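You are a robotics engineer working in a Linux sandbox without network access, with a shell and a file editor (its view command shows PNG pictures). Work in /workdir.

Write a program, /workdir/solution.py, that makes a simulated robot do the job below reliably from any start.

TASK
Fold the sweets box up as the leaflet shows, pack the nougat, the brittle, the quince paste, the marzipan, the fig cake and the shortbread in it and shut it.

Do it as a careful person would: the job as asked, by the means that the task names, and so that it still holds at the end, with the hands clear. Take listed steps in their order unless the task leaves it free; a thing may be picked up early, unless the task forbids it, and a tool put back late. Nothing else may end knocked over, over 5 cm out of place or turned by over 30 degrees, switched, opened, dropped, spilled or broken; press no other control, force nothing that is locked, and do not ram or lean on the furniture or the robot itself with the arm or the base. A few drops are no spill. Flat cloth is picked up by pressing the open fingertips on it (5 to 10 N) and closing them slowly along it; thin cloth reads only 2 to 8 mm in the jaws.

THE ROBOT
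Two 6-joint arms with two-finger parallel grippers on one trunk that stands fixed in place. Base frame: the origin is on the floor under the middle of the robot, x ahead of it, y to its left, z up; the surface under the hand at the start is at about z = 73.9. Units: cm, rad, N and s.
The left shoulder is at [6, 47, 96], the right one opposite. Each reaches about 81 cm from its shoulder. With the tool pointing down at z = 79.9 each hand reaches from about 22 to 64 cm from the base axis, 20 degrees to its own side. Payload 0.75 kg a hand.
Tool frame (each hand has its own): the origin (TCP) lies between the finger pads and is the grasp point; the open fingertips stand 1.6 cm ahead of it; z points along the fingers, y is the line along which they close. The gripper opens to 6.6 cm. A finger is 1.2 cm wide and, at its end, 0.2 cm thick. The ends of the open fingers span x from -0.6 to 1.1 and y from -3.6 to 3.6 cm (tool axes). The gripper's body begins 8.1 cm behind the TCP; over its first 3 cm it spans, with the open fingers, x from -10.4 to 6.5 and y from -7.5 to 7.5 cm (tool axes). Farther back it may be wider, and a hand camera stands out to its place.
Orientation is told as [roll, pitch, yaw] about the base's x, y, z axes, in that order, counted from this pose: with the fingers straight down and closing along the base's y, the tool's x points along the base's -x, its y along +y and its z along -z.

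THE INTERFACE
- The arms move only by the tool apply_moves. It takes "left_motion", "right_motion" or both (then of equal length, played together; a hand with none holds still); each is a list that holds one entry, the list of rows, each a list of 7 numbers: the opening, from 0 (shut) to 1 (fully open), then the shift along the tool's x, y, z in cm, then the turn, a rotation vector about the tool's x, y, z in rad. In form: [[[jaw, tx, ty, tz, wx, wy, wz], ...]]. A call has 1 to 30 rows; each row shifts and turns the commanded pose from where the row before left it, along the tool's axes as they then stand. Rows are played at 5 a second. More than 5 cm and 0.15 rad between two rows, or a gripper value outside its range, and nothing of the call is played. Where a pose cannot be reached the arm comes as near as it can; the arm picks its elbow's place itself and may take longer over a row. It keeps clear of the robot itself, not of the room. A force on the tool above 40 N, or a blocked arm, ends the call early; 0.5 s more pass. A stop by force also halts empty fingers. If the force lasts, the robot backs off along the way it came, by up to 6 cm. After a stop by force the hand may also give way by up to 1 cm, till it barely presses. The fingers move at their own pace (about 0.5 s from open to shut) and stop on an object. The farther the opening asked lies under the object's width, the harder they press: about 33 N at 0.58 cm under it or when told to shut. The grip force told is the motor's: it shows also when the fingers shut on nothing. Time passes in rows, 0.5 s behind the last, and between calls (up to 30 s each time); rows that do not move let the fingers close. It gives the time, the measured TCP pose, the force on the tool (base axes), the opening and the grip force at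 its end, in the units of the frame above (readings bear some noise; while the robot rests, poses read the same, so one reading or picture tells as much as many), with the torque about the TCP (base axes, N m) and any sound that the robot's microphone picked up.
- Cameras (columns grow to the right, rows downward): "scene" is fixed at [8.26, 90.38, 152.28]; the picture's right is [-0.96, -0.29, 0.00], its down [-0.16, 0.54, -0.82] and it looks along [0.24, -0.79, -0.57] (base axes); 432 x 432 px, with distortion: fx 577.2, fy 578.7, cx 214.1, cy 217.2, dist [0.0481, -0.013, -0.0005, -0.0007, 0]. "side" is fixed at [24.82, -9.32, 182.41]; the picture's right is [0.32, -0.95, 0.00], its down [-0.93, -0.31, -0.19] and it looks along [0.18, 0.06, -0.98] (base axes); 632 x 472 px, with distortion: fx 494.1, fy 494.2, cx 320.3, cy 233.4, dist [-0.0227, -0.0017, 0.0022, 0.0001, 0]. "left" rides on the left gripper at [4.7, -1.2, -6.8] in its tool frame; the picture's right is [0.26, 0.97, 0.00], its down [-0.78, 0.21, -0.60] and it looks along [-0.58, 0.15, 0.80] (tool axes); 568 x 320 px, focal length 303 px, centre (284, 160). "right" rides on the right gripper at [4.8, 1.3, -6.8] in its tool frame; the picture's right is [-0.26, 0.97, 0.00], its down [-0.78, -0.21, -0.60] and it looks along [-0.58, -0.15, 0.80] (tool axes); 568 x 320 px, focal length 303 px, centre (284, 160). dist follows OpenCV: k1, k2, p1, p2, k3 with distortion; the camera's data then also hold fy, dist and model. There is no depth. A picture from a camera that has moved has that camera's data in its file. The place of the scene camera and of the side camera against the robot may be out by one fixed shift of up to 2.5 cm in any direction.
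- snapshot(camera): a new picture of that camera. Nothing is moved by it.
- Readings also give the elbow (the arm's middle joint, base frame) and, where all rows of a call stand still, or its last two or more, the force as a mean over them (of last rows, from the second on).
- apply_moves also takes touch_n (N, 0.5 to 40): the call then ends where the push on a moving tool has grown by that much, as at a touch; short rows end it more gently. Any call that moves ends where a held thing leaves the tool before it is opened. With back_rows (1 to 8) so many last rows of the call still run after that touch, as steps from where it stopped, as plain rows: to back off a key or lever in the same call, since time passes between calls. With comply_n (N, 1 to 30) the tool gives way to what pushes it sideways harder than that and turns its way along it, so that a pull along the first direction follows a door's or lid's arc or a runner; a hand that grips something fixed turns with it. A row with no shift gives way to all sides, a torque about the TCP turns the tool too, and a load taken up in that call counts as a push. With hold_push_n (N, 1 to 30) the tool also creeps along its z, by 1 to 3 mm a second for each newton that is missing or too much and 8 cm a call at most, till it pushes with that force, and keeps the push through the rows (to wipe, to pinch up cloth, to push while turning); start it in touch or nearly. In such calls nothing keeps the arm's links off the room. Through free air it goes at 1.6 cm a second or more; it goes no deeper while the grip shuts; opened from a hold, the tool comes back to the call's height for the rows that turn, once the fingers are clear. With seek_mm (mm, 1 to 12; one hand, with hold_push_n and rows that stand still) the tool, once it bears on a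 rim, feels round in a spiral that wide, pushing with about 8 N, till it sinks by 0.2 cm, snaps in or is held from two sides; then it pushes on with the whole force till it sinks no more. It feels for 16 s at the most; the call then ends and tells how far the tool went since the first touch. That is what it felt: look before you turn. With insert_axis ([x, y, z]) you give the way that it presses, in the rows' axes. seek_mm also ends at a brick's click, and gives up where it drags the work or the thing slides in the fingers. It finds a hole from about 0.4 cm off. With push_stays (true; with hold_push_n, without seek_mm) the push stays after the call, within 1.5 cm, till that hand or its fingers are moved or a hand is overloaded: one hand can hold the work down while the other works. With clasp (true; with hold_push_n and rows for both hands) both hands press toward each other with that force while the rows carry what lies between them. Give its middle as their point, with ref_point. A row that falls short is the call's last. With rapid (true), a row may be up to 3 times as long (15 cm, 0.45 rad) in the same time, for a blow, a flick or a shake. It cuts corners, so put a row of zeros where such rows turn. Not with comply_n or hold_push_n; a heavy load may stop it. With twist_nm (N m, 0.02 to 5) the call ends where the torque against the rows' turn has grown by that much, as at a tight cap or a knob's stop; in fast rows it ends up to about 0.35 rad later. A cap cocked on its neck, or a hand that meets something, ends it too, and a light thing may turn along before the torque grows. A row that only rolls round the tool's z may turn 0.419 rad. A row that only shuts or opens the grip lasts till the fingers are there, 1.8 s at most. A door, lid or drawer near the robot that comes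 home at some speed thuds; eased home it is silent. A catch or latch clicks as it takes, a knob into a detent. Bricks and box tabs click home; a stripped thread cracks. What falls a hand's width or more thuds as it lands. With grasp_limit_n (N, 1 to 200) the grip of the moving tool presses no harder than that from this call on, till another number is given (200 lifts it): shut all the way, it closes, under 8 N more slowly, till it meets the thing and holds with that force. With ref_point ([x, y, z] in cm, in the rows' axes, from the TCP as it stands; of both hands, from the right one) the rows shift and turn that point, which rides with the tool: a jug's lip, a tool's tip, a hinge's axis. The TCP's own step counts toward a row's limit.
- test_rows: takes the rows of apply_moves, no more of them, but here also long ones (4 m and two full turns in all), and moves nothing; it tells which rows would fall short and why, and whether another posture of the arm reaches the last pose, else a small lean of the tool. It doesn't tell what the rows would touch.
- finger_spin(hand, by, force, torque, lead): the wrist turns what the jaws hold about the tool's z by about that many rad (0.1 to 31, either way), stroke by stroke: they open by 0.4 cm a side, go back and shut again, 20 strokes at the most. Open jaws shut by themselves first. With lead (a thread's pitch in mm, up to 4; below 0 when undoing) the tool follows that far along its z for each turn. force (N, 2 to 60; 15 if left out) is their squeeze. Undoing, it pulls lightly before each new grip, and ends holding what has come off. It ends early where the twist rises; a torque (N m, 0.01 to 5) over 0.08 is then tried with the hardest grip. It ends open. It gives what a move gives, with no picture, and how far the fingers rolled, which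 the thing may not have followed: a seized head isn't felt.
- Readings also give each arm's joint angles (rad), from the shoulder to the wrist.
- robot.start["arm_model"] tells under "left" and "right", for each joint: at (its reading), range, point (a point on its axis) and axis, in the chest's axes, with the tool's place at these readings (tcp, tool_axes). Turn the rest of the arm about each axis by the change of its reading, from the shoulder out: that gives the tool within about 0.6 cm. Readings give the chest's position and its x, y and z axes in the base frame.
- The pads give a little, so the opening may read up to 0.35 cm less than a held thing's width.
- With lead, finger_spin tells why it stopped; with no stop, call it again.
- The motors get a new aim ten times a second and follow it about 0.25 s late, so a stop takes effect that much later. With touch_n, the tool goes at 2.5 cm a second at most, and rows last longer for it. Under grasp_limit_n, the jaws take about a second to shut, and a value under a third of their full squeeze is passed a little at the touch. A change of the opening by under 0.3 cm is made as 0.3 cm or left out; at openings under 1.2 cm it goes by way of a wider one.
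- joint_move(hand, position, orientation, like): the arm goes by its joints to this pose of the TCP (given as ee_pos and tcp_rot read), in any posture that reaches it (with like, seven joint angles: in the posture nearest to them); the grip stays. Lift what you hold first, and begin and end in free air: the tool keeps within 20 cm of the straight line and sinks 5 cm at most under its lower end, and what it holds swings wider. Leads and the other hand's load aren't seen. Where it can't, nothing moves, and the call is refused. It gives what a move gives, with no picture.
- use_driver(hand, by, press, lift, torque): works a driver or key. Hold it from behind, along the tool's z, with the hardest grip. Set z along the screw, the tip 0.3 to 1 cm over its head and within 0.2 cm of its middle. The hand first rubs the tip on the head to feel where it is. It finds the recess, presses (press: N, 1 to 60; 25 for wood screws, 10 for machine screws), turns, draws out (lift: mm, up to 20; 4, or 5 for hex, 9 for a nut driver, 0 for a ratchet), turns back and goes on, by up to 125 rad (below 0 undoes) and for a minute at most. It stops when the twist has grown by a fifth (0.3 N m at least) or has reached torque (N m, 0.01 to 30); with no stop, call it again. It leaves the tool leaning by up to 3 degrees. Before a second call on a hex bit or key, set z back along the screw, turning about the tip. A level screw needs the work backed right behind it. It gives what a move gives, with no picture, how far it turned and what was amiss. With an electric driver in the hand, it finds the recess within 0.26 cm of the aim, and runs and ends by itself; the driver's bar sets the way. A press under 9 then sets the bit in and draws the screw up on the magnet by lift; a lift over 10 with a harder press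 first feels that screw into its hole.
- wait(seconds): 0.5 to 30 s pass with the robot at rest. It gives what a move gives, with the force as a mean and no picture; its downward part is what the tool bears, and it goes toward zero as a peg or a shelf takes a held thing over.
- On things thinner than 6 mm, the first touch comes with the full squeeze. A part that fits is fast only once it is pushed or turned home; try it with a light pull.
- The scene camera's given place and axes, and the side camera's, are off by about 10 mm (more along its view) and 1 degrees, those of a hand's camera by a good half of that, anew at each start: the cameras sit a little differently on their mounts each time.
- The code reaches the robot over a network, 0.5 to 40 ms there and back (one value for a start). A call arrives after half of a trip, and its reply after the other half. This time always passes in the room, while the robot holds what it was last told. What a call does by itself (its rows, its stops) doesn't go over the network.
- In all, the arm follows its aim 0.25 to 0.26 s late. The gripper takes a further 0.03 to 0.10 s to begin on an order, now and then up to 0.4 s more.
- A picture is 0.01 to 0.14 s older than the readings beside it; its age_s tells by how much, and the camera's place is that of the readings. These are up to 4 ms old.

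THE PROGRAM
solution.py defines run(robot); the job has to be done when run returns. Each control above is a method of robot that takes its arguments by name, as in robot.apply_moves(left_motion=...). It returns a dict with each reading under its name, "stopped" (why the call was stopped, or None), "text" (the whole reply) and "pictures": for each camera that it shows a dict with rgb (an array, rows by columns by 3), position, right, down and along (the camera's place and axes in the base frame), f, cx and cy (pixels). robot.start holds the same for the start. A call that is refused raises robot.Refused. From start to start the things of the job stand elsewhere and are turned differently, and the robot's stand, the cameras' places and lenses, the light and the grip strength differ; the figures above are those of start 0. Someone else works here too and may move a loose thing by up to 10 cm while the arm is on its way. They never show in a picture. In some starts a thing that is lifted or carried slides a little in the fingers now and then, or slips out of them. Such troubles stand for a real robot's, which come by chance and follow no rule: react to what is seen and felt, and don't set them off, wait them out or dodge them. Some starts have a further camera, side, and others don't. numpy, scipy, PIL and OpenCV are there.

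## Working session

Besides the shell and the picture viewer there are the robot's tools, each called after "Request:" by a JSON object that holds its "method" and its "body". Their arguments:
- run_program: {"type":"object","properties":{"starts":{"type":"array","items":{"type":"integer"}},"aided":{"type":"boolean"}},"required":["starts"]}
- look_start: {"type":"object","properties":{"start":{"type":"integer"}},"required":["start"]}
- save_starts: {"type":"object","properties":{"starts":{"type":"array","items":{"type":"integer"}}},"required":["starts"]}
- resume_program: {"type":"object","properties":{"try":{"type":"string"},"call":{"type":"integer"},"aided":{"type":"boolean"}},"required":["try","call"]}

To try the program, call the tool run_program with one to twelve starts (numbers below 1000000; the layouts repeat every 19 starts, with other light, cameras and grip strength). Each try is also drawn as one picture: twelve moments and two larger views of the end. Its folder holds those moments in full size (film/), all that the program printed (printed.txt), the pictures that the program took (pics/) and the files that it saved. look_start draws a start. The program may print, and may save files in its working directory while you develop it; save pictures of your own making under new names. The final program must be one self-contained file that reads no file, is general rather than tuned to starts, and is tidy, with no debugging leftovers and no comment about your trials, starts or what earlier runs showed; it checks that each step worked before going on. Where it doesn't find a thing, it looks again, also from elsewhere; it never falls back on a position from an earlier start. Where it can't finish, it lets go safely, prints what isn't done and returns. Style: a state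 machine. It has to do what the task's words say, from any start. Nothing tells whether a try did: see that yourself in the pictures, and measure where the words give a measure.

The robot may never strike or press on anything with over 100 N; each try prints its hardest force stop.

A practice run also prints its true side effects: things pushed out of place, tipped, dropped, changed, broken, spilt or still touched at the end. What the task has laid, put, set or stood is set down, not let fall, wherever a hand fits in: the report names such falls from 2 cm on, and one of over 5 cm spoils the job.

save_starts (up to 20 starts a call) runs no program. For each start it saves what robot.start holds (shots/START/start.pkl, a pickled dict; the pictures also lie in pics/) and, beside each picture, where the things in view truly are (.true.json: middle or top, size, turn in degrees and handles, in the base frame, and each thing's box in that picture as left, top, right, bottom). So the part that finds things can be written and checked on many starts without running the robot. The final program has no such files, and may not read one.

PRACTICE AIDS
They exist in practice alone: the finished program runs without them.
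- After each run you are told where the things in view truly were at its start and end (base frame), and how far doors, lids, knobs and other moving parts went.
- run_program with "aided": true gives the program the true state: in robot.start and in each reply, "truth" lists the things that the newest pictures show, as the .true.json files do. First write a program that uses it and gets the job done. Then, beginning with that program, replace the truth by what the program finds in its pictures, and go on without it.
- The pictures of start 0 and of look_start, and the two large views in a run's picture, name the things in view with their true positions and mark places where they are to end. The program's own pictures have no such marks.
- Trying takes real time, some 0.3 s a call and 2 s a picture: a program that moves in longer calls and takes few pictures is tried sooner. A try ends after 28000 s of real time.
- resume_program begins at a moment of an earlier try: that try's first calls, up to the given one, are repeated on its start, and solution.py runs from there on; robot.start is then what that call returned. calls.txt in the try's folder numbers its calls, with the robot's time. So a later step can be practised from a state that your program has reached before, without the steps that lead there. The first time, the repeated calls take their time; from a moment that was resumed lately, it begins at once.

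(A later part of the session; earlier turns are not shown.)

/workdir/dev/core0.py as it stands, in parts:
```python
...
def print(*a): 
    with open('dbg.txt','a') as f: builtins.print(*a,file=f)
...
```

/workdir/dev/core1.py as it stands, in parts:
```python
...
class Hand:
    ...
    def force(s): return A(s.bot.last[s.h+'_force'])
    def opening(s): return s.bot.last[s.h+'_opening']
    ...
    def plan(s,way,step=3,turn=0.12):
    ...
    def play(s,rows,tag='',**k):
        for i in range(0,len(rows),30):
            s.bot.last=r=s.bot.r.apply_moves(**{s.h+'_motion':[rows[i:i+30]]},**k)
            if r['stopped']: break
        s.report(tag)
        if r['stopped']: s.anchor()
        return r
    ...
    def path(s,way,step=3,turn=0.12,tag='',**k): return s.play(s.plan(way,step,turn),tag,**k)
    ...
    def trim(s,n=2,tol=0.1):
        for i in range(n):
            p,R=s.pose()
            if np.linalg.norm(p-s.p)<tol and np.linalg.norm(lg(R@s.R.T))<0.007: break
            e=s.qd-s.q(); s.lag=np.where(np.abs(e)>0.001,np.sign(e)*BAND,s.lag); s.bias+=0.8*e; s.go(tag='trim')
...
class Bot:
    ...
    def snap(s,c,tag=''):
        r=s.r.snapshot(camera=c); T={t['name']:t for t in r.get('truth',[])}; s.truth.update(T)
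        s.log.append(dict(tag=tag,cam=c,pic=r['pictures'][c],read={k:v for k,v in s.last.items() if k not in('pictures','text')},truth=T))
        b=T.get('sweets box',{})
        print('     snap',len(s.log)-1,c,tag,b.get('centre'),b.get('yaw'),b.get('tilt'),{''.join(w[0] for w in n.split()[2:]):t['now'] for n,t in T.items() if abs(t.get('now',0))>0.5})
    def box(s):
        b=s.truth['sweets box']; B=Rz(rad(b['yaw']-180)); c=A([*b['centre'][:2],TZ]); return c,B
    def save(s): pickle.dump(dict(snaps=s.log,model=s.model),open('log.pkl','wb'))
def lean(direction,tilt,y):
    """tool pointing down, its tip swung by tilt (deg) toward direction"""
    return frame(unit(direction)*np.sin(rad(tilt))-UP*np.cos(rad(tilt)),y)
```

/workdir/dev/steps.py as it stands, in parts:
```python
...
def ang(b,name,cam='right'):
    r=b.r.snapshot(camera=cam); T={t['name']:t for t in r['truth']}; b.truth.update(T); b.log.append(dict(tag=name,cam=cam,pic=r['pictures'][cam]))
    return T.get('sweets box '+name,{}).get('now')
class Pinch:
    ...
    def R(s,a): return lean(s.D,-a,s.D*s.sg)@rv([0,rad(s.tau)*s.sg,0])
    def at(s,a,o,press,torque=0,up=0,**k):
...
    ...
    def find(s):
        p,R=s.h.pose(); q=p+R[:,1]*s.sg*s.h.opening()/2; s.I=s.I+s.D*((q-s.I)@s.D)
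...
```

```bash
cd /workdir; ls; ls dev; wc -l dev/*.py; ls runs | tail -5
```

```text
dev
pics
runs
shots
solution.py
start0
view
__pycache__
armerr.py
armerr2.py
blankfit.py
camlib.py
core0.py
core1.py
fingerfit.py
last.sh
mounts.pkl
servo.py
sheet.py
show.py
steps.py
trueposes.pkl
   22 dev/armerr.py
   21 dev/armerr2.py
   88 dev/blankfit.py
   21 dev/camlib.py
   76 dev/core0.py
   73 dev/core1.py
   62 dev/fingerfit.py
   18 dev/servo.py
   18 dev/sheet.py
   12 dev/show.py
   46 dev/steps.py
  457 total
019_start17
020_start17
021_start17
022_start17
023_start17
```

```bash
cd /workdir; cat dev/core0.py dev/core1.py dev/steps.py; cat solution.py; cat dev/last.sh; cat dev/show.py
```

```text
import numpy as np, time, pickle
from scipy.spatial.transform import Rotation as Rot
np.set_printoptions(precision=2,suppress=True,linewidth=200)
R0=np.diag([-1.,1,-1]); A=np.array; rad=np.radians
def Rof(rpy): return Rot.from_euler('xyz',rpy).as_matrix()@R0
def rv(w): return Rot.from_rotvec(w).as_matrix()
def lg(R): return Rot.from_matrix(R).as_rotvec()
def unit(v): v=A(v,float); return v/np.linalg.norm(v)
def frame(z,y):
    z=unit(z); y=A(y,float); y=unit(y-z*(y@z)); return np.column_stack([np.cross(y,z),y,z])
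def Rz(a): return rv([0,0,a])
import builtins
def print(*a): 
    with open('dbg.txt','a') as f: builtins.print(*a,file=f)
class Bot:
    def __init__(s,robot):
        s.r=robot; s.last=robot.start; s.jaw={h:robot.start[h+'_opening']/6.6 for h in('left','right')}
        s.jaw={h:min(1,max(0,v)) for h,v in s.jaw.items()}
        s.cmd={h:s.pose(h) for h in('left','right')}; s.log=[]; s.calls=[]
    def pose(s,h): return A(s.last[h+'_ee_pos'],float),Rof(s.last[h+'_tcp_rot'])
    def force(s,h): return A(s.last[h+'_force'])
    def rows(s,h,way,step,turn):
        p0,Ra=s.cmd[h]; out=[]
        for w_ in way:
            p,R=A(w_[0],float),w_[1]
            if len(w_)>2: s.jaw[h]=w_[2]
            w=lg(Ra.T@R); n=int(max(1,np.ceil(np.linalg.norm(p-p0)/step-1e-6),np.ceil(np.linalg.norm(w)/turn-1e-6)))
            for i in range(n):
                out.append([float(x) for x in [s.jaw[h],*(Ra.T@(p-p0)/n),*(w/n)]]); Ra=Ra@rv(w/n)
            p0,Ra=p,R
        s.cmd[h]=(p0,Ra); return out
    def path(s,h,way,step=3,turn=0.14,tag='',**k):
        rows=s.rows(h,way,step,turn)
        for i in range(0,len(rows),30):
            s.last=r=s.r.apply_moves(**{h+'_motion':[rows[i:i+30]]},**k)
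            if r['stopped']: break
        p,R=s.pose(h); s.calls.append(dict(h=h,tag=tag,cmd=s.cmd[h],read={a:v for a,v in r.items() if a not in('pictures','text')}))
        print(f"{r['time_s']:6.1f} {tag} {h[0]} cmd",s.cmd[h][0],'err',p-s.cmd[h][0],np.degrees(lg(R@s.cmd[h][1].T)).round(1),'F',s.force(h),'jaw',r[h+'_opening'],r['stopped'] or '',[l for l in r['text'].split('\n') if not l.startswith(('left','right','chest','time_s'))] or '')
        if r['stopped'] or 'hold_push_n' in k: s.cmd[h]=s.pose(h)
        return r
    def go(s,h,p,R=None,jaw=None,**k):
        return s.path(h,[(p,s.cmd[h][1] if R is None else R,s.jaw[h] if jaw is None else jaw)],**k)
    def by(s,h,d,**k): return s.go(h,s.cmd[h][0]+A(d),**k)
    def settle(s,h,p,R,n=2,tol=0.15):
        for i in range(n):
            q,Q=s.pose(h); e=A(p)-q; w=lg(R@Q.T)
            if np.linalg.norm(e)<tol and np.linalg.norm(w)<0.01: break
            s.go(h,s.cmd[h][0]+e,rv(w)@s.cmd[h][1],tag='settle')
    def snap(s,c,tag='',show=True):
        r=s.r.snapshot(camera=c); s.truth={t['name']:t for t in r.get('truth',[])}
        s.log.append(dict(tag=tag,cam=c,pic=r['pictures'][c],read={k:v for k,v in s.last.items() if k not in('pictures','text')},truth=s.truth))
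        if show:
            b=s.truth.get('sweets box',{})
            print('   snap',c,tag,b.get('centre'),b.get('yaw'),b.get('tilt'),{''.join(w[0] for w in n.split()[2:]):t['now'] for n,t in s.truth.items() if abs(t.get('now',0))>0.5})
        return r['pictures'][c]
    def save(s): pickle.dump(dict(snaps=s.log,calls=s.calls,model=s.r.start.get('arm_model')),open('log.pkl','wb'))
def tcp(tip,R,y=0): return A(tip,float)-R@A([0,y,1.6])
IDX=[0,1,3,4,5,6]
class Arm:
    def __init__(s,m,chest=(0,0,96)):
        s.q0=A(m['at'])[IDX]; s.pt=A(m['point'])[IDX]+chest; s.ax=A([unit(a) for a in A(m['axis'])[IDX]]); s.rng=A(m['range'])[IDX]
        s.p0=A(m['tcp'])+chest; U,_,V=np.linalg.svd(A(m['tool_axes']).T); s.R0=U@V
    def fk(s,q):
        R=np.eye(3); t=np.zeros(3); ax=[]; pt=[]
        for a,p,d in zip(s.ax,s.pt,q-s.q0):
            ax.append(R@a); pt.append(R@p+t); Q=rv(a*d); t=t+R@(p-Q@p); R=R@Q
        p=R@s.p0+t; ax=A(ax); pt=A(pt)
        return p,R@s.R0,np.vstack([np.cross(ax,p-pt).T,ax.T]),pt
    def ik(s,p,R,q):
        q=A(q,float)
        for i in range(40):
            a,Q,J,_=s.fk(q); e=np.r_[p-a,20*lg(R@Q.T)]
            if np.linalg.norm(e)<1e-3: break
            J=J*A([1,1,1,20,20,20])[:,None]; d=np.linalg.solve(J.T@J+0.5*np.eye(6),J.T@e)
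            q=np.clip(q+d*min(1,0.4/np.abs(d).max()),s.rng[:,0],s.rng[:,1])
        return q,np.linalg.norm(e)
import numpy as np, time, pickle, builtins
from scipy.spatial.transform import Rotation as Rot
from core0 import R0,A,rad,Rof,rv,lg,unit,frame,Rz,Arm,IDX,print
TIP=A([0.33,0,1.51]); BAND=rad([.05,.65,.35,.22,.22,.25]); STIFF=A([50,300,250,9,40,10.]); UP=A([0,0,1.]); TZ=73.9
CAL={17:dict(right=[.44,.01,.09,-.68,-.43,1.92],left=[-1.11,1.33,-1.95,-.05,3.81,0]),14:dict(right=[.8,-.36,.89,-1.07,-1.79,-.52],left=[1.55,.72,-.93,-3.84,-.06,1.49])}
class Hand:
    def __init__(s,bot,name,off):
        s.bot=bot; s.h=name; s.arm=Arm(bot.model[name]); s.off=rad(off); s.jaw=min(6.6,bot.last[name+'_opening']); s.anchor()
    def q(s):
        r=s.bot.last; return s.arm.ik(A(r[s.h+'_ee_pos']),Rof(r[s.h+'_tcp_rot']),A(r[s.h+'_joint angles'])[IDX])[0]
    def at(s,q): p,R,_,_=s.arm.fk(q+s.off); return p+R@TIP,R
    def pose(s): return s.at(s.q())
    def force(s): return A(s.bot.last[s.h+'_force'])
    def opening(s): return s.bot.last[s.h+'_opening']
    def anchor(s):
        s.qd=s.q(); s.qc=s.qd.copy(); s.lag=np.zeros(6); s.bias=np.zeros(6); s.p,s.R=s.at(s.qd); s.f=np.zeros(3); s.m=np.zeros(3)
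    def solve(s,p,R,q):
        q,e=s.arm.ik(p-R@TIP,R,q+s.off); return q-s.off,e
    def row(s,qc):
        a,Ra,_,_=s.arm.fk(s.qc); b,Rb,_,_=s.arm.fk(qc); s.qc=qc; d=Ra.T@(b-a); w=lg(Ra.T@Rb)
        n=int(max(1,np.ceil(np.linalg.norm(d)/4.9),np.ceil(np.linalg.norm(w)/0.149)))
        return [[float(x) for x in (s.jaw/6.6,*(rv(-w*i/n)@d/n),*(w/n))] for i in range(n)]
    def plan(s,way,step=3,turn=0.12):
        rows=[]
        for w_ in way:
            p=A(w_.get('p',s.p),float); R=w_.get('R',s.R); f=A(w_.get('f',s.f),float); jaw=w_.get('jaw',s.jaw); w=lg(s.R.T@R); j0=s.jaw; m=A(w_.get('m',0*f if 'f' in w_ else s.m),float)
            n=int(max(w_.get('n',1),np.ceil(np.linalg.norm(p-s.p)/step-1e-6),np.ceil(np.linalg.norm(w)/turn-1e-6)))
            for t in np.arange(1,n+1)/n:
                q,e=s.solve(s.p+t*(p-s.p),s.R@rv(w*t),s.qd)
                if e>0.05: print('UNREACHABLE',s.h,s.p+t*(p-s.p),round(e,2))
                s.lag=np.clip(s.lag+4*(q-s.qd),-BAND,BAND); s.qd=q; J=s.arm.fk(q)[2]; s.jaw=j0+t*(jaw-j0) if w_.get('ramp') else jaw
                F=s.f+t*(f-s.f); M=s.m+t*(m-s.m)+np.cross(s.R@rv(w*t)@TIP,F)/100
                rows+=s.row(q+s.lag+s.bias+(J[:3].T@F/100+J[3:].T@M)/STIFF)
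            s.p,s.R,s.f,s.m=p,R,f,m
        return rows
    def play(s,rows,tag='',**k):
        for i in range(0,len(rows),30):
            s.bot.last=r=s.bot.r.apply_moves(**{s.h+'_motion':[rows[i:i+30]]},**k)
            if r['stopped']: break
        s.report(tag)
        if r['stopped']: s.anchor()
        return r
    def report(s,tag):
        p,R=s.pose(); r=s.bot.last
        print(f"{r['time_s']:5.1f} {s.h[0]} {tag}",p.round(1),'e',(p-s.p).round(1),np.degrees(lg(R@s.R.T)).round(1),'F',s.force().round(0),'j',s.opening(),r[s.h+'_finger_force'],r['stopped'] or '',*[l for l in r['text'].split('\n') if not l.startswith(('left','right','chest','time_s')) and 'so far' not in l])
    def path(s,way,step=3,turn=0.12,tag='',**k): return s.play(s.plan(way,step,turn),tag,**k)
    def go(s,p=None,R=None,f=None,jaw=None,**k):
        return s.path([{a:b for a,b in dict(p=p,R=R,f=f,jaw=jaw).items() if b is not None}],**k)
    def trim(s,n=2,tol=0.1):
        for i in range(n):
            p,R=s.pose()
            if np.linalg.norm(p-s.p)<tol and np.linalg.norm(lg(R@s.R.T))<0.007: break
            e=s.qd-s.q(); s.lag=np.where(np.abs(e)>0.001,np.sign(e)*BAND,s.lag); s.bias+=0.8*e; s.go(tag='trim')
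    def jump(s,p,R):
        q,e=s.solve(A(p,float),R,s.qd); a,Q,_,_=s.arm.fk(q)
        s.bot.last=s.bot.r.joint_move(hand=s.h,position=[float(x) for x in a],orientation=[float(x) for x in Rot.from_matrix(Q@R0).as_euler('xyz')],like=[float(x) for x in np.insert(q,2,0)])
        s.lag=np.clip(4*(q-s.qd),-BAND,BAND)*0; s.qd=q; s.qc=q.copy(); s.bias*=0; s.p,s.R,s.f=A(p,float),R,np.zeros(3); s.report('jump')
class Bot:
    def __init__(s,robot,start):
        s.r=robot; s.last=robot.start; s.log=[]; s.truth={}
        s.model=pickle.load(open(f'/workdir/shots/{start}/start.pkl','rb'))['arm_model']
        s.L=Hand(s,'left',CAL[start]['left']); s.R=Hand(s,'right',CAL[start]['right'])
    def snap(s,c,tag=''):
        r=s.r.snapshot(camera=c); T={t['name']:t for t in r.get('truth',[])}; s.truth.update(T)
        s.log.append(dict(tag=tag,cam=c,pic=r['pictures'][c],read={k:v for k,v in s.last.items() if k not in('pictures','text')},truth=T))
        b=T.get('sweets box',{})
        print('     snap',len(s.log)-1,c,tag,b.get('centre'),b.get('yaw'),b.get('tilt'),{''.join(w[0] for w in n.split()[2:]):t['now'] for n,t in T.items() if abs(t.get('now',0))>0.5})
    def box(s):
        b=s.truth['sweets box']; B=Rz(rad(b['yaw']-180)); c=A([*b['centre'][:2],TZ]); return c,B
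    def save(s): pickle.dump(dict(snaps=s.log,model=s.model),open('log.pkl','wb'))
def lean(direction,tilt,y):
    """tool pointing down, its tip swung by tilt (deg) toward direction"""
    return frame(unit(direction)*np.sin(rad(tilt))-UP*np.cos(rad(tilt)),y)
from core1 import *
def ang(b,name,cam='right'):
    r=b.r.snapshot(camera=cam); T={t['name']:t for t in r['truth']}; b.truth.update(T); b.log.append(dict(tag=name,cam=cam,pic=r['pictures'][cam]))
    return T.get('sweets box '+name,{}).get('now')
class Pinch:
    def __init__(s,h,hinge,D,sign=1):
        s.h=h; s.D=D; s.ax=np.cross(UP,D); s.I=hinge; s.sg=sign; s.a=0; s.tau=0; s.push=0
    def R(s,a): return lean(s.D,-a,s.D*s.sg)@rv([0,rad(s.tau)*s.sg,0])
    def at(s,a,o,press,torque=0,up=0,**k):
        R=s.R(a); r=R[:,1]*s.sg*o/2; f=press*(s.push*s.D-UP)
        return dict(p=s.I+(up+.5*abs(R[2,0]))*UP-r,R=R,f=f,m=np.cross(r,f)/100+torque*s.ax,**k)
    def roll(s,a,o,press,torque=0,up=0,**k):
        n=max(1,int(np.ceil(abs(a-s.a)/5))); P=np.linspace(s.last,[press,torque,up],n+1)[1:]
        r=s.h.path([s.at(x,o,*p) for x,p in zip(np.linspace(s.a,a,n+1)[1:],P)],**k); s.a=a; s.last=[press,torque,up]; return r
    def twist(s,tau,o,**k):
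        way=[]
        for t in np.linspace(s.tau,tau,1+int(np.ceil(abs(tau-s.tau)/5)))[1:]: s.tau=t; way.append(s.at(s.a,o,*s.last))
        s.h.path(way,**k)
    def find(s):
        p,R=s.h.pose(); q=p+R[:,1]*s.sg*s.h.opening()/2; s.I=s.I+s.D*((q-s.I)@s.D)
def crack(b,h,hinge,D,width,name,sign,top,out):
    P=Pinch(h,hinge+0.7*D,D,sign); op=min(6.6,width+1.2); ln=np.degrees(0.25/width)
    h.path([dict(p=h.p*[1,1,0]+max(h.p[2],82)*UP,jaw=op),P.at(-ln,op,0,up=8),P.at(-ln,op,0,up=1.5)]); h.trim(1); h.path([P.at(-ln,op,0,up=.5)]); h.trim(1)
    o=width-0.2; h.path([P.at(-ln,op,0,n=2),P.at(-ln,op,4,n=1),dict(jaw=o,n=2)]); P.a=-ln; P.I=P.I-D*(op-o)/2; out.append(h.opening())
    h.path([P.at(-ln,o,18,n=3),dict(jaw=0)],grasp_limit_n=13); P.last=[18,0,0]; out+=[h.opening(),(A(b.last['right_torque'])@P.ax).round(1)]
    for a,g,t in ((4,13,.15),(8,18,.2),(20,33,.4),(top,33,.5)):
        if h.opening()<width-1: return None
        P.roll(a,o,np.interp(a,[13,top],[18,8]),t,grasp_limit_n=g); out.append((a,h.opening(),round(h.force()[2])))
    out.append(ang(b,name)); return P
def fold(b,h,hinge,D,width,name,sign=1,top=48,over=36):
    out=[]; op=width+0.6; P=crack(b,h,hinge,D,width,name,sign,top,out)
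    if P:
        h.path([P.at(P.a,op,2,jaw=op,n=3)]); P.last=[2,0,0]; P.roll(0,op,2); out.append(ang(b,name))
        h.path([P.at(0,op,14,n=3),dict(jaw=0)]); P.last=[14,0,0]; P.I=P.I-D*(op-h.opening())/2
        for k in range(4):
            o=h.opening(); out.append(('o',o,ang(b,name)))
            if o<0.9: break
            P.roll(top,o,8,.5); out.append((h.opening(),round(h.force()[2]),ang(b,name))); o=h.opening(); P.roll(0,o,8,0); P.I=P.I-D*(o-h.opening())/2
        P.roll(0,o,0,0,up=.3); P.roll(over,o,0,.5,up=.3); out.append((h.opening(),ang(b,name))); P.roll(0,o,0,0,up=.3)
    h.path([dict(jaw=2.5,n=2),dict(p=h.p+8*UP,f=0*UP)])
    builtins.print(name,str(out).replace('np.float64',''),ang(b,name),b.truth['sweets box']['centre'],b.truth['sweets box']['yaw'])
def drag(b,goal,yaw=0):
    h=b.R; c,B=b.box(); G=Rz(rad(yaw)); goal=A([*goal,TZ]); at=A([0,-5,.3])
    R=lean(B[:,0],0,B[:,1]); p=c+B@at
    h.path([dict(p=h.p*[1,1,0]+84*UP,jaw=6.6),dict(p=p+8*UP,R=R),dict(p=p+.7*UP)]); h.trim(); h.path([dict(p=p,n=2),dict(f=-15*UP,n=3)])
    h.go(goal+G@at,G@B.T@R,step=1,turn=.05); h.path([dict(f=0*UP,n=2),dict(p=h.p+10*UP)]); b.snap('right')
import sys; sys.path.insert(0,'/workdir/dev')
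from steps import *
def trial(b,hinge,D,width,name,sg=1,more=False,push=.4):
    h=b.R; c,B=b.box(); D=B@A(D); out=[]; P2=19
    op=min(6.6,width+1.6); P=Pinch(h,c+B@A([*hinge,.3])+(op-width-.45)*D,D,sg); o=width+.6; ln=np.degrees(0.27/o)
    h.path([dict(p=h.p*[1,1,0]+82*UP,jaw=op),P.at(-ln,op,0,up=7),P.at(-ln,op,0,up=1.5)]); h.trim(); h.path([P.at(-ln,op,0,up=.5)]); h.trim(1)
    h.path([P.at(-ln,op,0,n=2),P.at(-ln,op,4,n=1),dict(jaw=o,n=2)]); P.a=-ln; P.I=P.I-D*(op-o)/2; out.append(h.opening())
    P.push=push; h.path([P.at(-ln,o,P2,n=4),dict(jaw=0)],grasp_limit_n=14); P.last=[P2,0,0]; out+=[h.opening()]
    for a,G in ((3,14),(8,20),(15,33),(30,33),(48,33)):
        if h.opening()<width-1: break
        P.I=P.I+.15*D; P.roll(a,o,np.interp(a,[20,48],[P2,12]),.1,grasp_limit_n=G); out.append((a,h.opening(),ang(b,name),round(h.force()[2]),round(h.force()@D),(A(b.last['right_torque'])@P.ax).round(1)))
    ok=h.opening()>width-1; P.push=0; P.find()
    op=width+1; h.path([P.at(P.a,op,2,jaw=op,n=3)]); P.last=[2,0,0]
    if ok and more:
        P.roll(0,op,2); out.append(ang(b,name)); P.push=.3
        h.path([P.at(0,op,14,n=3),dict(jaw=0)]); P.last=[14,0,0]; P.find()
        for k in range(4):
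            o=h.opening(); out.append(('o',o,ang(b,name)))
            if o<0.9: break
            P.roll(48,o,10,.2); out.append((h.opening(),round(h.force()[2]),ang(b,name))); o=h.opening(); P.roll(0,o,10,0); P.find()
        P.roll(0,o,0,0,up=.3); P.roll(36,o,0,.2,up=.3); out.append((h.opening(),ang(b,name))); P.roll(0,o,0,0,up=.3); h.path([dict(jaw=5,n=2)])
    h.path([dict(p=h.p+8*UP,f=0*UP)])
    builtins.print(name,str(out).replace('np.float64',''),ang(b,name),(b.box()[0]-c)[:2])
def run(robot):
    b=Bot(robot,17); b.snap('right')
    trial(b,(-10.15,-2),(1,0,0),4.89,'right side',more=True)
    trial(b,(-9.7,-26),(1,0,0),4.12,'right lid wing')
    trial(b,(0,-34.35),(0,1,0),4.14,'lid flap')
    b.snap('scene'); b.save()
R=$(ls -dt /workdir/runs/* | head -1); cut -c1-190 $R/dbg.txt
import pickle,cv2,numpy as np,sys,glob,os
sys.path.insert(0,'/workdir/dev')
from sheet import sheet
# usage: show.py run|- cols scale idx[:x0,y0,x1,y1] ...
run=sys.argv[1]
run=max(glob.glob('/workdir/runs/*'),key=os.path.getmtime) if run=='-' else '/workdir/runs/'+run
L=pickle.load(open(run+'/log.pkl','rb'))['snaps']; ims=[];labs=[]
for a in sys.argv[4:]:
    k,*c=a.split(':'); s=L[int(k)]; im=s['pic']['rgb'][:,:,::-1]
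    if c: x0,y0,x1,y1=map(int,c[0].split(',')); im=im[y0:y1,x0:x1]
    ims.append((255*(im/255.)**0.75).astype(np.uint8)); labs.append(f"{k} {s['cam']} {s['tag']}")
sheet(ims,'/workdir/view/a.png',int(sys.argv[2]),float(sys.argv[3]),labs)
```

View /workdir/start0/pics/000_side.png

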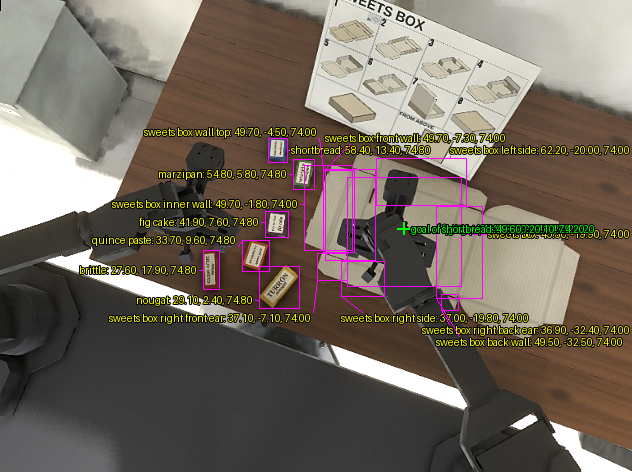

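View /workdir/start0/pics/000_scene.png

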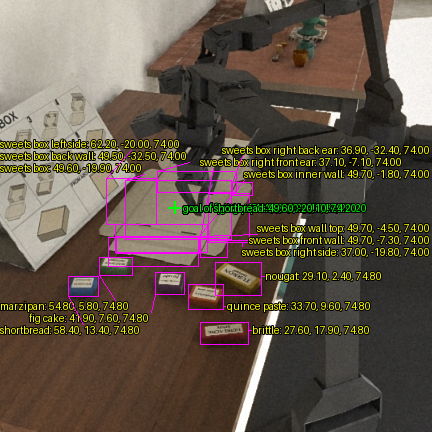

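```bash
cd /workdir; cat shots/17/pics/*side*.true.json 2>/dev/null | python3 -c "
import json,sys
d=json.load(sys.stdin)
for t in (d if isinstance(d,list) else d.get('things',d)): print(t)
" | head -40; ls shots/17/pics view; ls runs/023_start17
```

```text
{'name': 'sweets box', 'centre': [41.2, -15.1, 74.0], 'size': [20.3, 20.3, 0.3], 'yaw': -179.0, 'tilt': 0, 'foot_top_z': [73.9, 74.2], 'box': [274, 146, 367, 247]}
{'name': 'nougat', 'centre': [28.4, 10.8, 74.8], 'size': [9.0, 3.8, 1.8], 'yaw': 5.0, 'tilt': 0, 'foot_top_z': [73.9, 75.7], 'box': [227, 257, 255, 297]}
{'name': 'sweets box inside', 'top': [41.2, -15.3, 74.2], 'size': [17.6, 16.6], 'yaw': -179.0}
{'name': 'brittle', 'centre': [29.3, 21.3, 74.8], 'size': [8.5, 3.0, 1.8], 'yaw': -24.0, 'tilt': 0, 'foot_top_z': [73.9, 75.7], 'box': [191, 269, 209, 305]}
{'name': 'quince paste', 'centre': [39.0, 9.9, 74.8], 'size': [6.0, 4.2, 1.9], 'yaw': -4.0, 'tilt': 0, 'foot_top_z': [73.9, 75.8], 'box': [221, 221, 244, 248]}
{'name': 'marzipan', 'centre': [40.4, 23.0, 74.8], 'size': [6.2, 3.6, 1.9], 'yaw': -30.0, 'tilt': 0, 'foot_top_z': [73.9, 75.8], 'box': [169, 233, 191, 260]}
{'name': 'fig cake', 'centre': [56.7, 9.2, 74.8], 'size': [5.2, 4.4, 1.9], 'yaw': 20.0, 'tilt': 0, 'foot_top_z': [73.9, 75.8], 'box': [202, 156, 228, 182]}
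{'name': 'shortbread', 'centre': [48.5, 11.5, 74.8], 'size': [5.0, 4.0, 1.9], 'yaw': 36.0, 'tilt': 0, 'foot_top_z': [73.9, 75.8], 'box': [202, 189, 228, 214]}
{'name': 'sweets box inner wall', 'centre': [40.9, 3.0, 74.0], 'handles': [[40.8, 4.6, 74.0]], 'moves': 'turns', 'axis': [1.0, 0.02, 0.0], 'pivot': [40.9, 0.6, 74.0], 'now': 0.0, 'shut_open': [90.0, 0.0], 'box': [236, 180, 279, 258]}
{'name': 'sweets box right side', 'centre': [28.6, -15.4, 74.0], 'moves': 'turns', 'axis': [-0.02, 1.0, 0.0], 'pivot': [31.0, -15.3, 74.0], 'now': 0.0, 'shut_open': [90.0, 0.0], 'box': [301, 222, 383, 264]}
{'name': 'sweets box wall top', 'centre': [40.9, 0.3, 74.0], 'moves': 'turns', 'axis': [1.0, 0.02, 0.0], 'pivot': [40.9, -0.1, 74.0], 'now': -0.0, 'shut_open': [90.0, 0.0], 'box': [254, 180, 281, 253]}
{'name': 'sweets box right front ear', 'centre': [28.4, -2.6, 74.0], 'handles': [[28.7, -0.3, 74.0]], 'moves': 'turns', 'axis': [1.0, 0.02, 0.0], 'pivot': [28.3, -5.5, 74.0], 'now': -0.0, 'shut_open': [90.0, 0.0], 'box': [279, 248, 307, 269]}
{'name': 'sweets box front wall', 'centre': [41.0, -2.5, 74.0], 'moves': 'turns', 'axis': [1.0, 0.02, 0.0], 'pivot': [41.0, -5.0, 74.0], 'now': -0.0, 'shut_open': [90.0, 0.0], 'box': [255, 172, 300, 253]}
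{'name': 'sweets box right back ear', 'centre': [28.8, -27.9, 74.0], 'handles': [[29.3, -30.0, 74.0]], 'moves': 'turns', 'axis': [-1.0, -0.02, 0.0], 'pivot': [28.7, -25.2, 74.0], 'now': 0.0, 'shut_open': [90.0, 0.0], 'box': [378, 213, 402, 237]}
{'name': 'sweets box back wall', 'centre': [41.4, -27.8, 74.0], 'moves': 'turns', 'axis': [-1.0, -0.02, 0.0], 'pivot': [41.4, -25.3, 74.0], 'now': -0.0, 'shut_open': [90.0, 0.0], 'box': [349, 140, 394, 213]}
{'name': 'sweets box left side', 'centre': [53.8, -14.9, 74.0], 'moves': 'turns', 'axis': [0.02, -1.0, 0.0], 'pivot': [51.3, -14.9, 74.0], 'now': 0.0, 'shut_open': [90.0, 0.0], 'box': [269, 130, 347, 172]}
shots/17/pics:
000_left.json
000_left.png
000_left.true.json
000_right.json
000_right.png
000_right.true.json
000_scene.json
000_scene.png
000_scene.true.json
000_side.json
000_side.png
000_side.true.json

view:
a.png
b.png
calls.txt
dbg.txt
film
film.png
log.pkl
pics
printed.txt
solution.py
```

```bash
cd /workdir; python3 - <<'E'
s=open('dev/core1.py').read()
s=s.replace("n=int(max(1,np.ceil(np.linalg.norm(d)/4.9),np.ceil(np.linalg.norm(w)/0.149)))","n=int(max(1,np.ceil(np.linalg.norm(d)/4.9/s.big),np.ceil(np.linalg.norm(w)/0.149/s.big)))")
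s=s.replace("class Hand:\n","class Hand:\n    big=1\n")
s=s.replace("    def path(s,way,step=3,turn=0.12,tag='',**k): return s.play(s.plan(way,step,turn),tag,**k)",
"    def path(s,way,step=3,turn=0.12,tag='',**k):\n        s.big=3 if k.get('rapid') else 1\n        return s.play(s.plan(way,step,turn),tag,**k)")
open('dev/core1.py','w').write(s)
E
cat > solution.py <<'E'
import sys; sys.path.insert(0,'/workdir/dev')
from steps import *
def trial(b,hinge,D,width,name,sg=1,angs=(15,30,45),press=18,grip=12,grip2=16,h=None):
    h=h or b.R; c,B=b.box(); D=B@A(D); out=[]
    op=min(6.6,width+1.6); o=min(6.6,width+.6); P=Pinch(h,c+B@A([*hinge,.3])+max(.6,op-width-.45)*D,D,sg); ln=np.degrees(0.27/o)
    h.path([dict(p=h.p*[1,1,0]+82*UP,jaw=op),P.at(-ln,op,0,up=7),P.at(-ln,op,0,up=1.5)]); h.trim(); h.path([P.at(-ln,op,0,up=.5)]); h.trim(1)
    h.path([P.at(-ln,op,0,n=2),P.at(-ln,op,4,n=1),dict(jaw=o,n=2)]); P.a=-ln; P.I=P.I-D*(op-o)/2; out.append(h.opening())
    h.path([P.at(-ln,o,press,n=4),dict(jaw=0)],grasp_limit_n=grip); out+=[h.opening()]
    P.find(); o=h.opening()
    r=h.path([P.at(a,o,np.interp(a,[10,45],[press,press*.55]),.2) for a in angs],turn=.44,step=14,rapid=True,grasp_limit_n=grip2); P.a=angs[-1]
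    out.append((r['stopped'],h.opening(),ang(b,name,h.h),round(h.force()[2])))
    P.find(); op=min(6.6,width+1); h.path([P.at(P.a,op,0,jaw=op,n=3,up=.2)])
    h.path([dict(p=h.p+8*UP,f=0*UP)]); h.path([P.at(0,op,0,up=8)])
    builtins.print(name,str(out).replace('np.float64',''),ang(b,name,h.h),(b.box()[0]-c)[:2])
def run(robot):
    b=Bot(robot,17); b.snap('right')
    trial(b,(-9.7,-26),(1,0,0),4.12,'right lid wing')
    trial(b,(0,-34.35),(0,1,0),4.14,'lid flap')
    trial(b,(9.7,-26),(-1,0,0),4.12,'left lid wing',sg=-1)
    trial(b,(-12.6,9.85),(0,-1,0),5.92,'right front ear',sg=-1,press=12,grip=10,grip2=10,angs=(10,20,30,40,50))
    c,B=b.box(); W=lambda u,v,z:c+B@A([u,v,z]); R=b.R; L=b.L
    Rr=lean(B[:,1],20,B[:,1]); R.path([dict(p=W(-12,-2,8),R=Rr,jaw=0),dict(p=W(-12,-2,1))],grasp_limit_n=200); R.trim(1); R.path([dict(p=W(-12,-2,.3),n=2),dict(f=-12*UP,n=3)])
    Rl=lean(-B[:,1],45,B[:,1]); arc=lambda a,r=4.2:W(-12.6,9.85+r*np.cos(rad(a))+.35*np.sin(rad(a)),.15+r*np.sin(rad(a))-.35*np.cos(rad(a)))
    L.path([dict(p=W(-12.6,18,12),R=Rl,jaw=0),dict(p=W(-12.6,18,1))]); L.trim(); L.path([dict(p=arc(14))])
    a0=14
    for top,hold in ((60,0),(60,10),(90,0),(90,10),(120,0),(120,10),(150,0),(150,10)):
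        L.path([dict(p=arc(a)) for a in np.arange(a0,top+1,(top-a0)/8)]); x=ang(b,'right front ear')
        if hold: robot.wait(seconds=hold)
        L.path([dict(p=arc(a)) for a in np.linspace(top,a0,8)]); builtins.print(top,hold,x,ang(b,'right front ear'))
    b.snap('scene'); L.path([dict(p=W(-12.6,20,12))]); R.path([dict(f=0*UP,n=2),dict(p=R.p+8*UP)])
    trial(b,(-10.15,-2),(1,0,0),4.89,'right side')
    builtins.print(ang(b,'right front ear'))
    b.snap('scene'); b.save()
E
```

```text
(no output)
```

Request:
{"method": "resume_program", "body": {"try": "006_start17", "call": 10, "aided": true}}

```text
start 17: the program ran to its end; ended at 207 s after 113 calls; force stops 0; side effects: none; picture: runs/024_start17/film.png
truly, at the start (base frame, cm): sweets box middle [41.2, -15.1, 74.0], turned -179.0 degrees; nougat middle [28.4, 10.8, 74.8], turned 5.0 degrees; sweets box inside top [41.2, -15.3, 74.2], turned -179.0 degrees; brittle middle [29.3, 21.3, 74.8], turned -24.0 degrees; quince paste middle [39.0, 9.9, 74.8], turned -4.0 degrees; marzipan middle [40.4, 23.0, 74.8], turned -30.0 degrees; fig cake middle [56.7, 9.2, 74.8], turned 20.0 degrees; shortbread middle [48.5, 11.5, 74.8], turned 36.0 degrees; sweets box inner wall middle [40.9, 3.0, 74.0], turned to 0.0 degrees (shut 90.0, open 0.0); sweets box right side middle [28.6, -15.4, 74.0], turned to 0.0 degrees (shut 90.0, open 0.0); sweets box wall top middle [40.9, 0.3, 74.0], turned to -0.0 degrees (shut 90.0, open 0.0); sweets box right front ear middle [28.4, -2.6, 74.0], turned to -0.0 degrees (shut 90.0, open 0.0); sweets box front wall middle [41.0, -2.5, 74.0], turned to -0.0 degrees (shut 90.0, open 0.0); sweets box right back ear middle [28.8, -27.9, 74.0],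 turned to 0.0 degrees (shut 90.0, open 0.0); sweets box back wall middle [41.4, -27.8, 74.0], turned to -0.0 degrees (shut 90.0, open 0.0); sweets box left side middle [53.8, -14.9, 74.0], turned to 0.0 degrees (shut 90.0, open 0.0)
truly, at the end (base frame, cm): sweets box middle [46.4, -15.5, 74.1], turned -178.0 degrees; nougat middle [28.4, 10.8, 74.8], turned 5.0 degrees; sweets box inside top [46.4, -15.7, 74.2], turned -178.0 degrees; brittle middle [29.3, 21.3, 74.8], turned -24.0 degrees; quince paste middle [39.0, 9.9, 74.8], turned -4.0 degrees; marzipan middle [40.4, 23.0, 74.8], turned -30.0 degrees; fig cake middle [56.7, 9.2, 74.8], turned 20.0 degrees; shortbread middle [48.5, 11.5, 74.8], turned 36.0 degrees; sweets box right front ear middle [33.5, -3.1, 74.1], turned to 0.0 degrees (shut 90.0, open 0.0); sweets box inner wall middle [45.9, 2.6, 74.1], turned to 0.0 degrees (shut 90.0, open 0.0); sweets box wall top middle [46.0, -0.1, 74.1], turned to 0.0 degrees (shut 90.0, open 0.0); sweets box front wall middle [46.1, -2.9, 74.1], turned to 0.2 degrees (shut 90.0, open 0.0); sweets box right side middle [33.8, -15.9, 74.1], turned to 0.0 degrees (shut 90.0, open 0.0); sweets box left front ear middle [58.7, -2.5, 74.1], turned to 0.5 degrees (shut 90.0, open 0.0); sweets box left side middle [59.0, -15.2, 74.1], turned to 0.0 degrees (shut 90.0, open 0.0); sweets box right back ear middle [34.2, -28.4, 74.1], turned to 0.1 degrees (shut 90.0, open 0.0)
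truly, parts that move: sweets box inner wall turns from 90 (shut) to 0 (open) degrees: 0 at the start, 0 to 0 on the way, 0 at the end; sweets box right side turns from 90 (shut) to 0 (open) degrees: 0 at the start, 0 to 0 on the way, 0 at the end; sweets box wall top turns from 90 (shut) to 0 (open) degrees: -0 at the start, -0 to -0 on the way, 0 at the end; sweets box right front ear turns from 90 (shut) to 0 (open) degrees: -0 at the start, -0 to 0.3 on the way, 0 at the end; sweets box front wall turns from 90 (shut) to 0 (open) degrees: -0 at the start, -0 to 0.2 on the way, 0.2 at the end; sweets box right back ear turns from 90 (shut) to 0 (open) degrees: 0 at the start, 0 to 0.1 on the way, 0.1 at the end; sweets box back wall turns from 90 (shut) to 0 (open) degrees: -0 at the start, -0.1 to -0 on the way, -0 at the end; sweets box left side turns from 90 (shut) to 0 (open) degrees: 0 at the start, 0 to 0 on the way, 0 at the end
right lid wing [4.78, 4.77, (None, 3.28, 20.8, 13)] 20.6 [ 0.9 -0.6]
lid flap [4.99, 4.98, (None, 2.32, 0.0, 2)] 0.1 [0.2 0.1]
left lid wing [4.94, 4.94, (None, 0.0, 0.0, 0)] 0.0 [ 0.5 -0.1]
right front ear [6.59, 0.0, (None, 0.0, 0.3, -3)] 0.3 [0. 0.]
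60 0 0.3 0.3
60 10 0.3 0.3
90 0 0.3 0.3
90 10 0.3 0.3
120 0 0.3 0.3
120 10 0.3 0.3
150 0 0.3 0.3
150 10 0.3 0.3
right side [6.45, 5.65, (None, 0.86, 0.0, 1)] 0.0 [0.  0.1]
0.0
```

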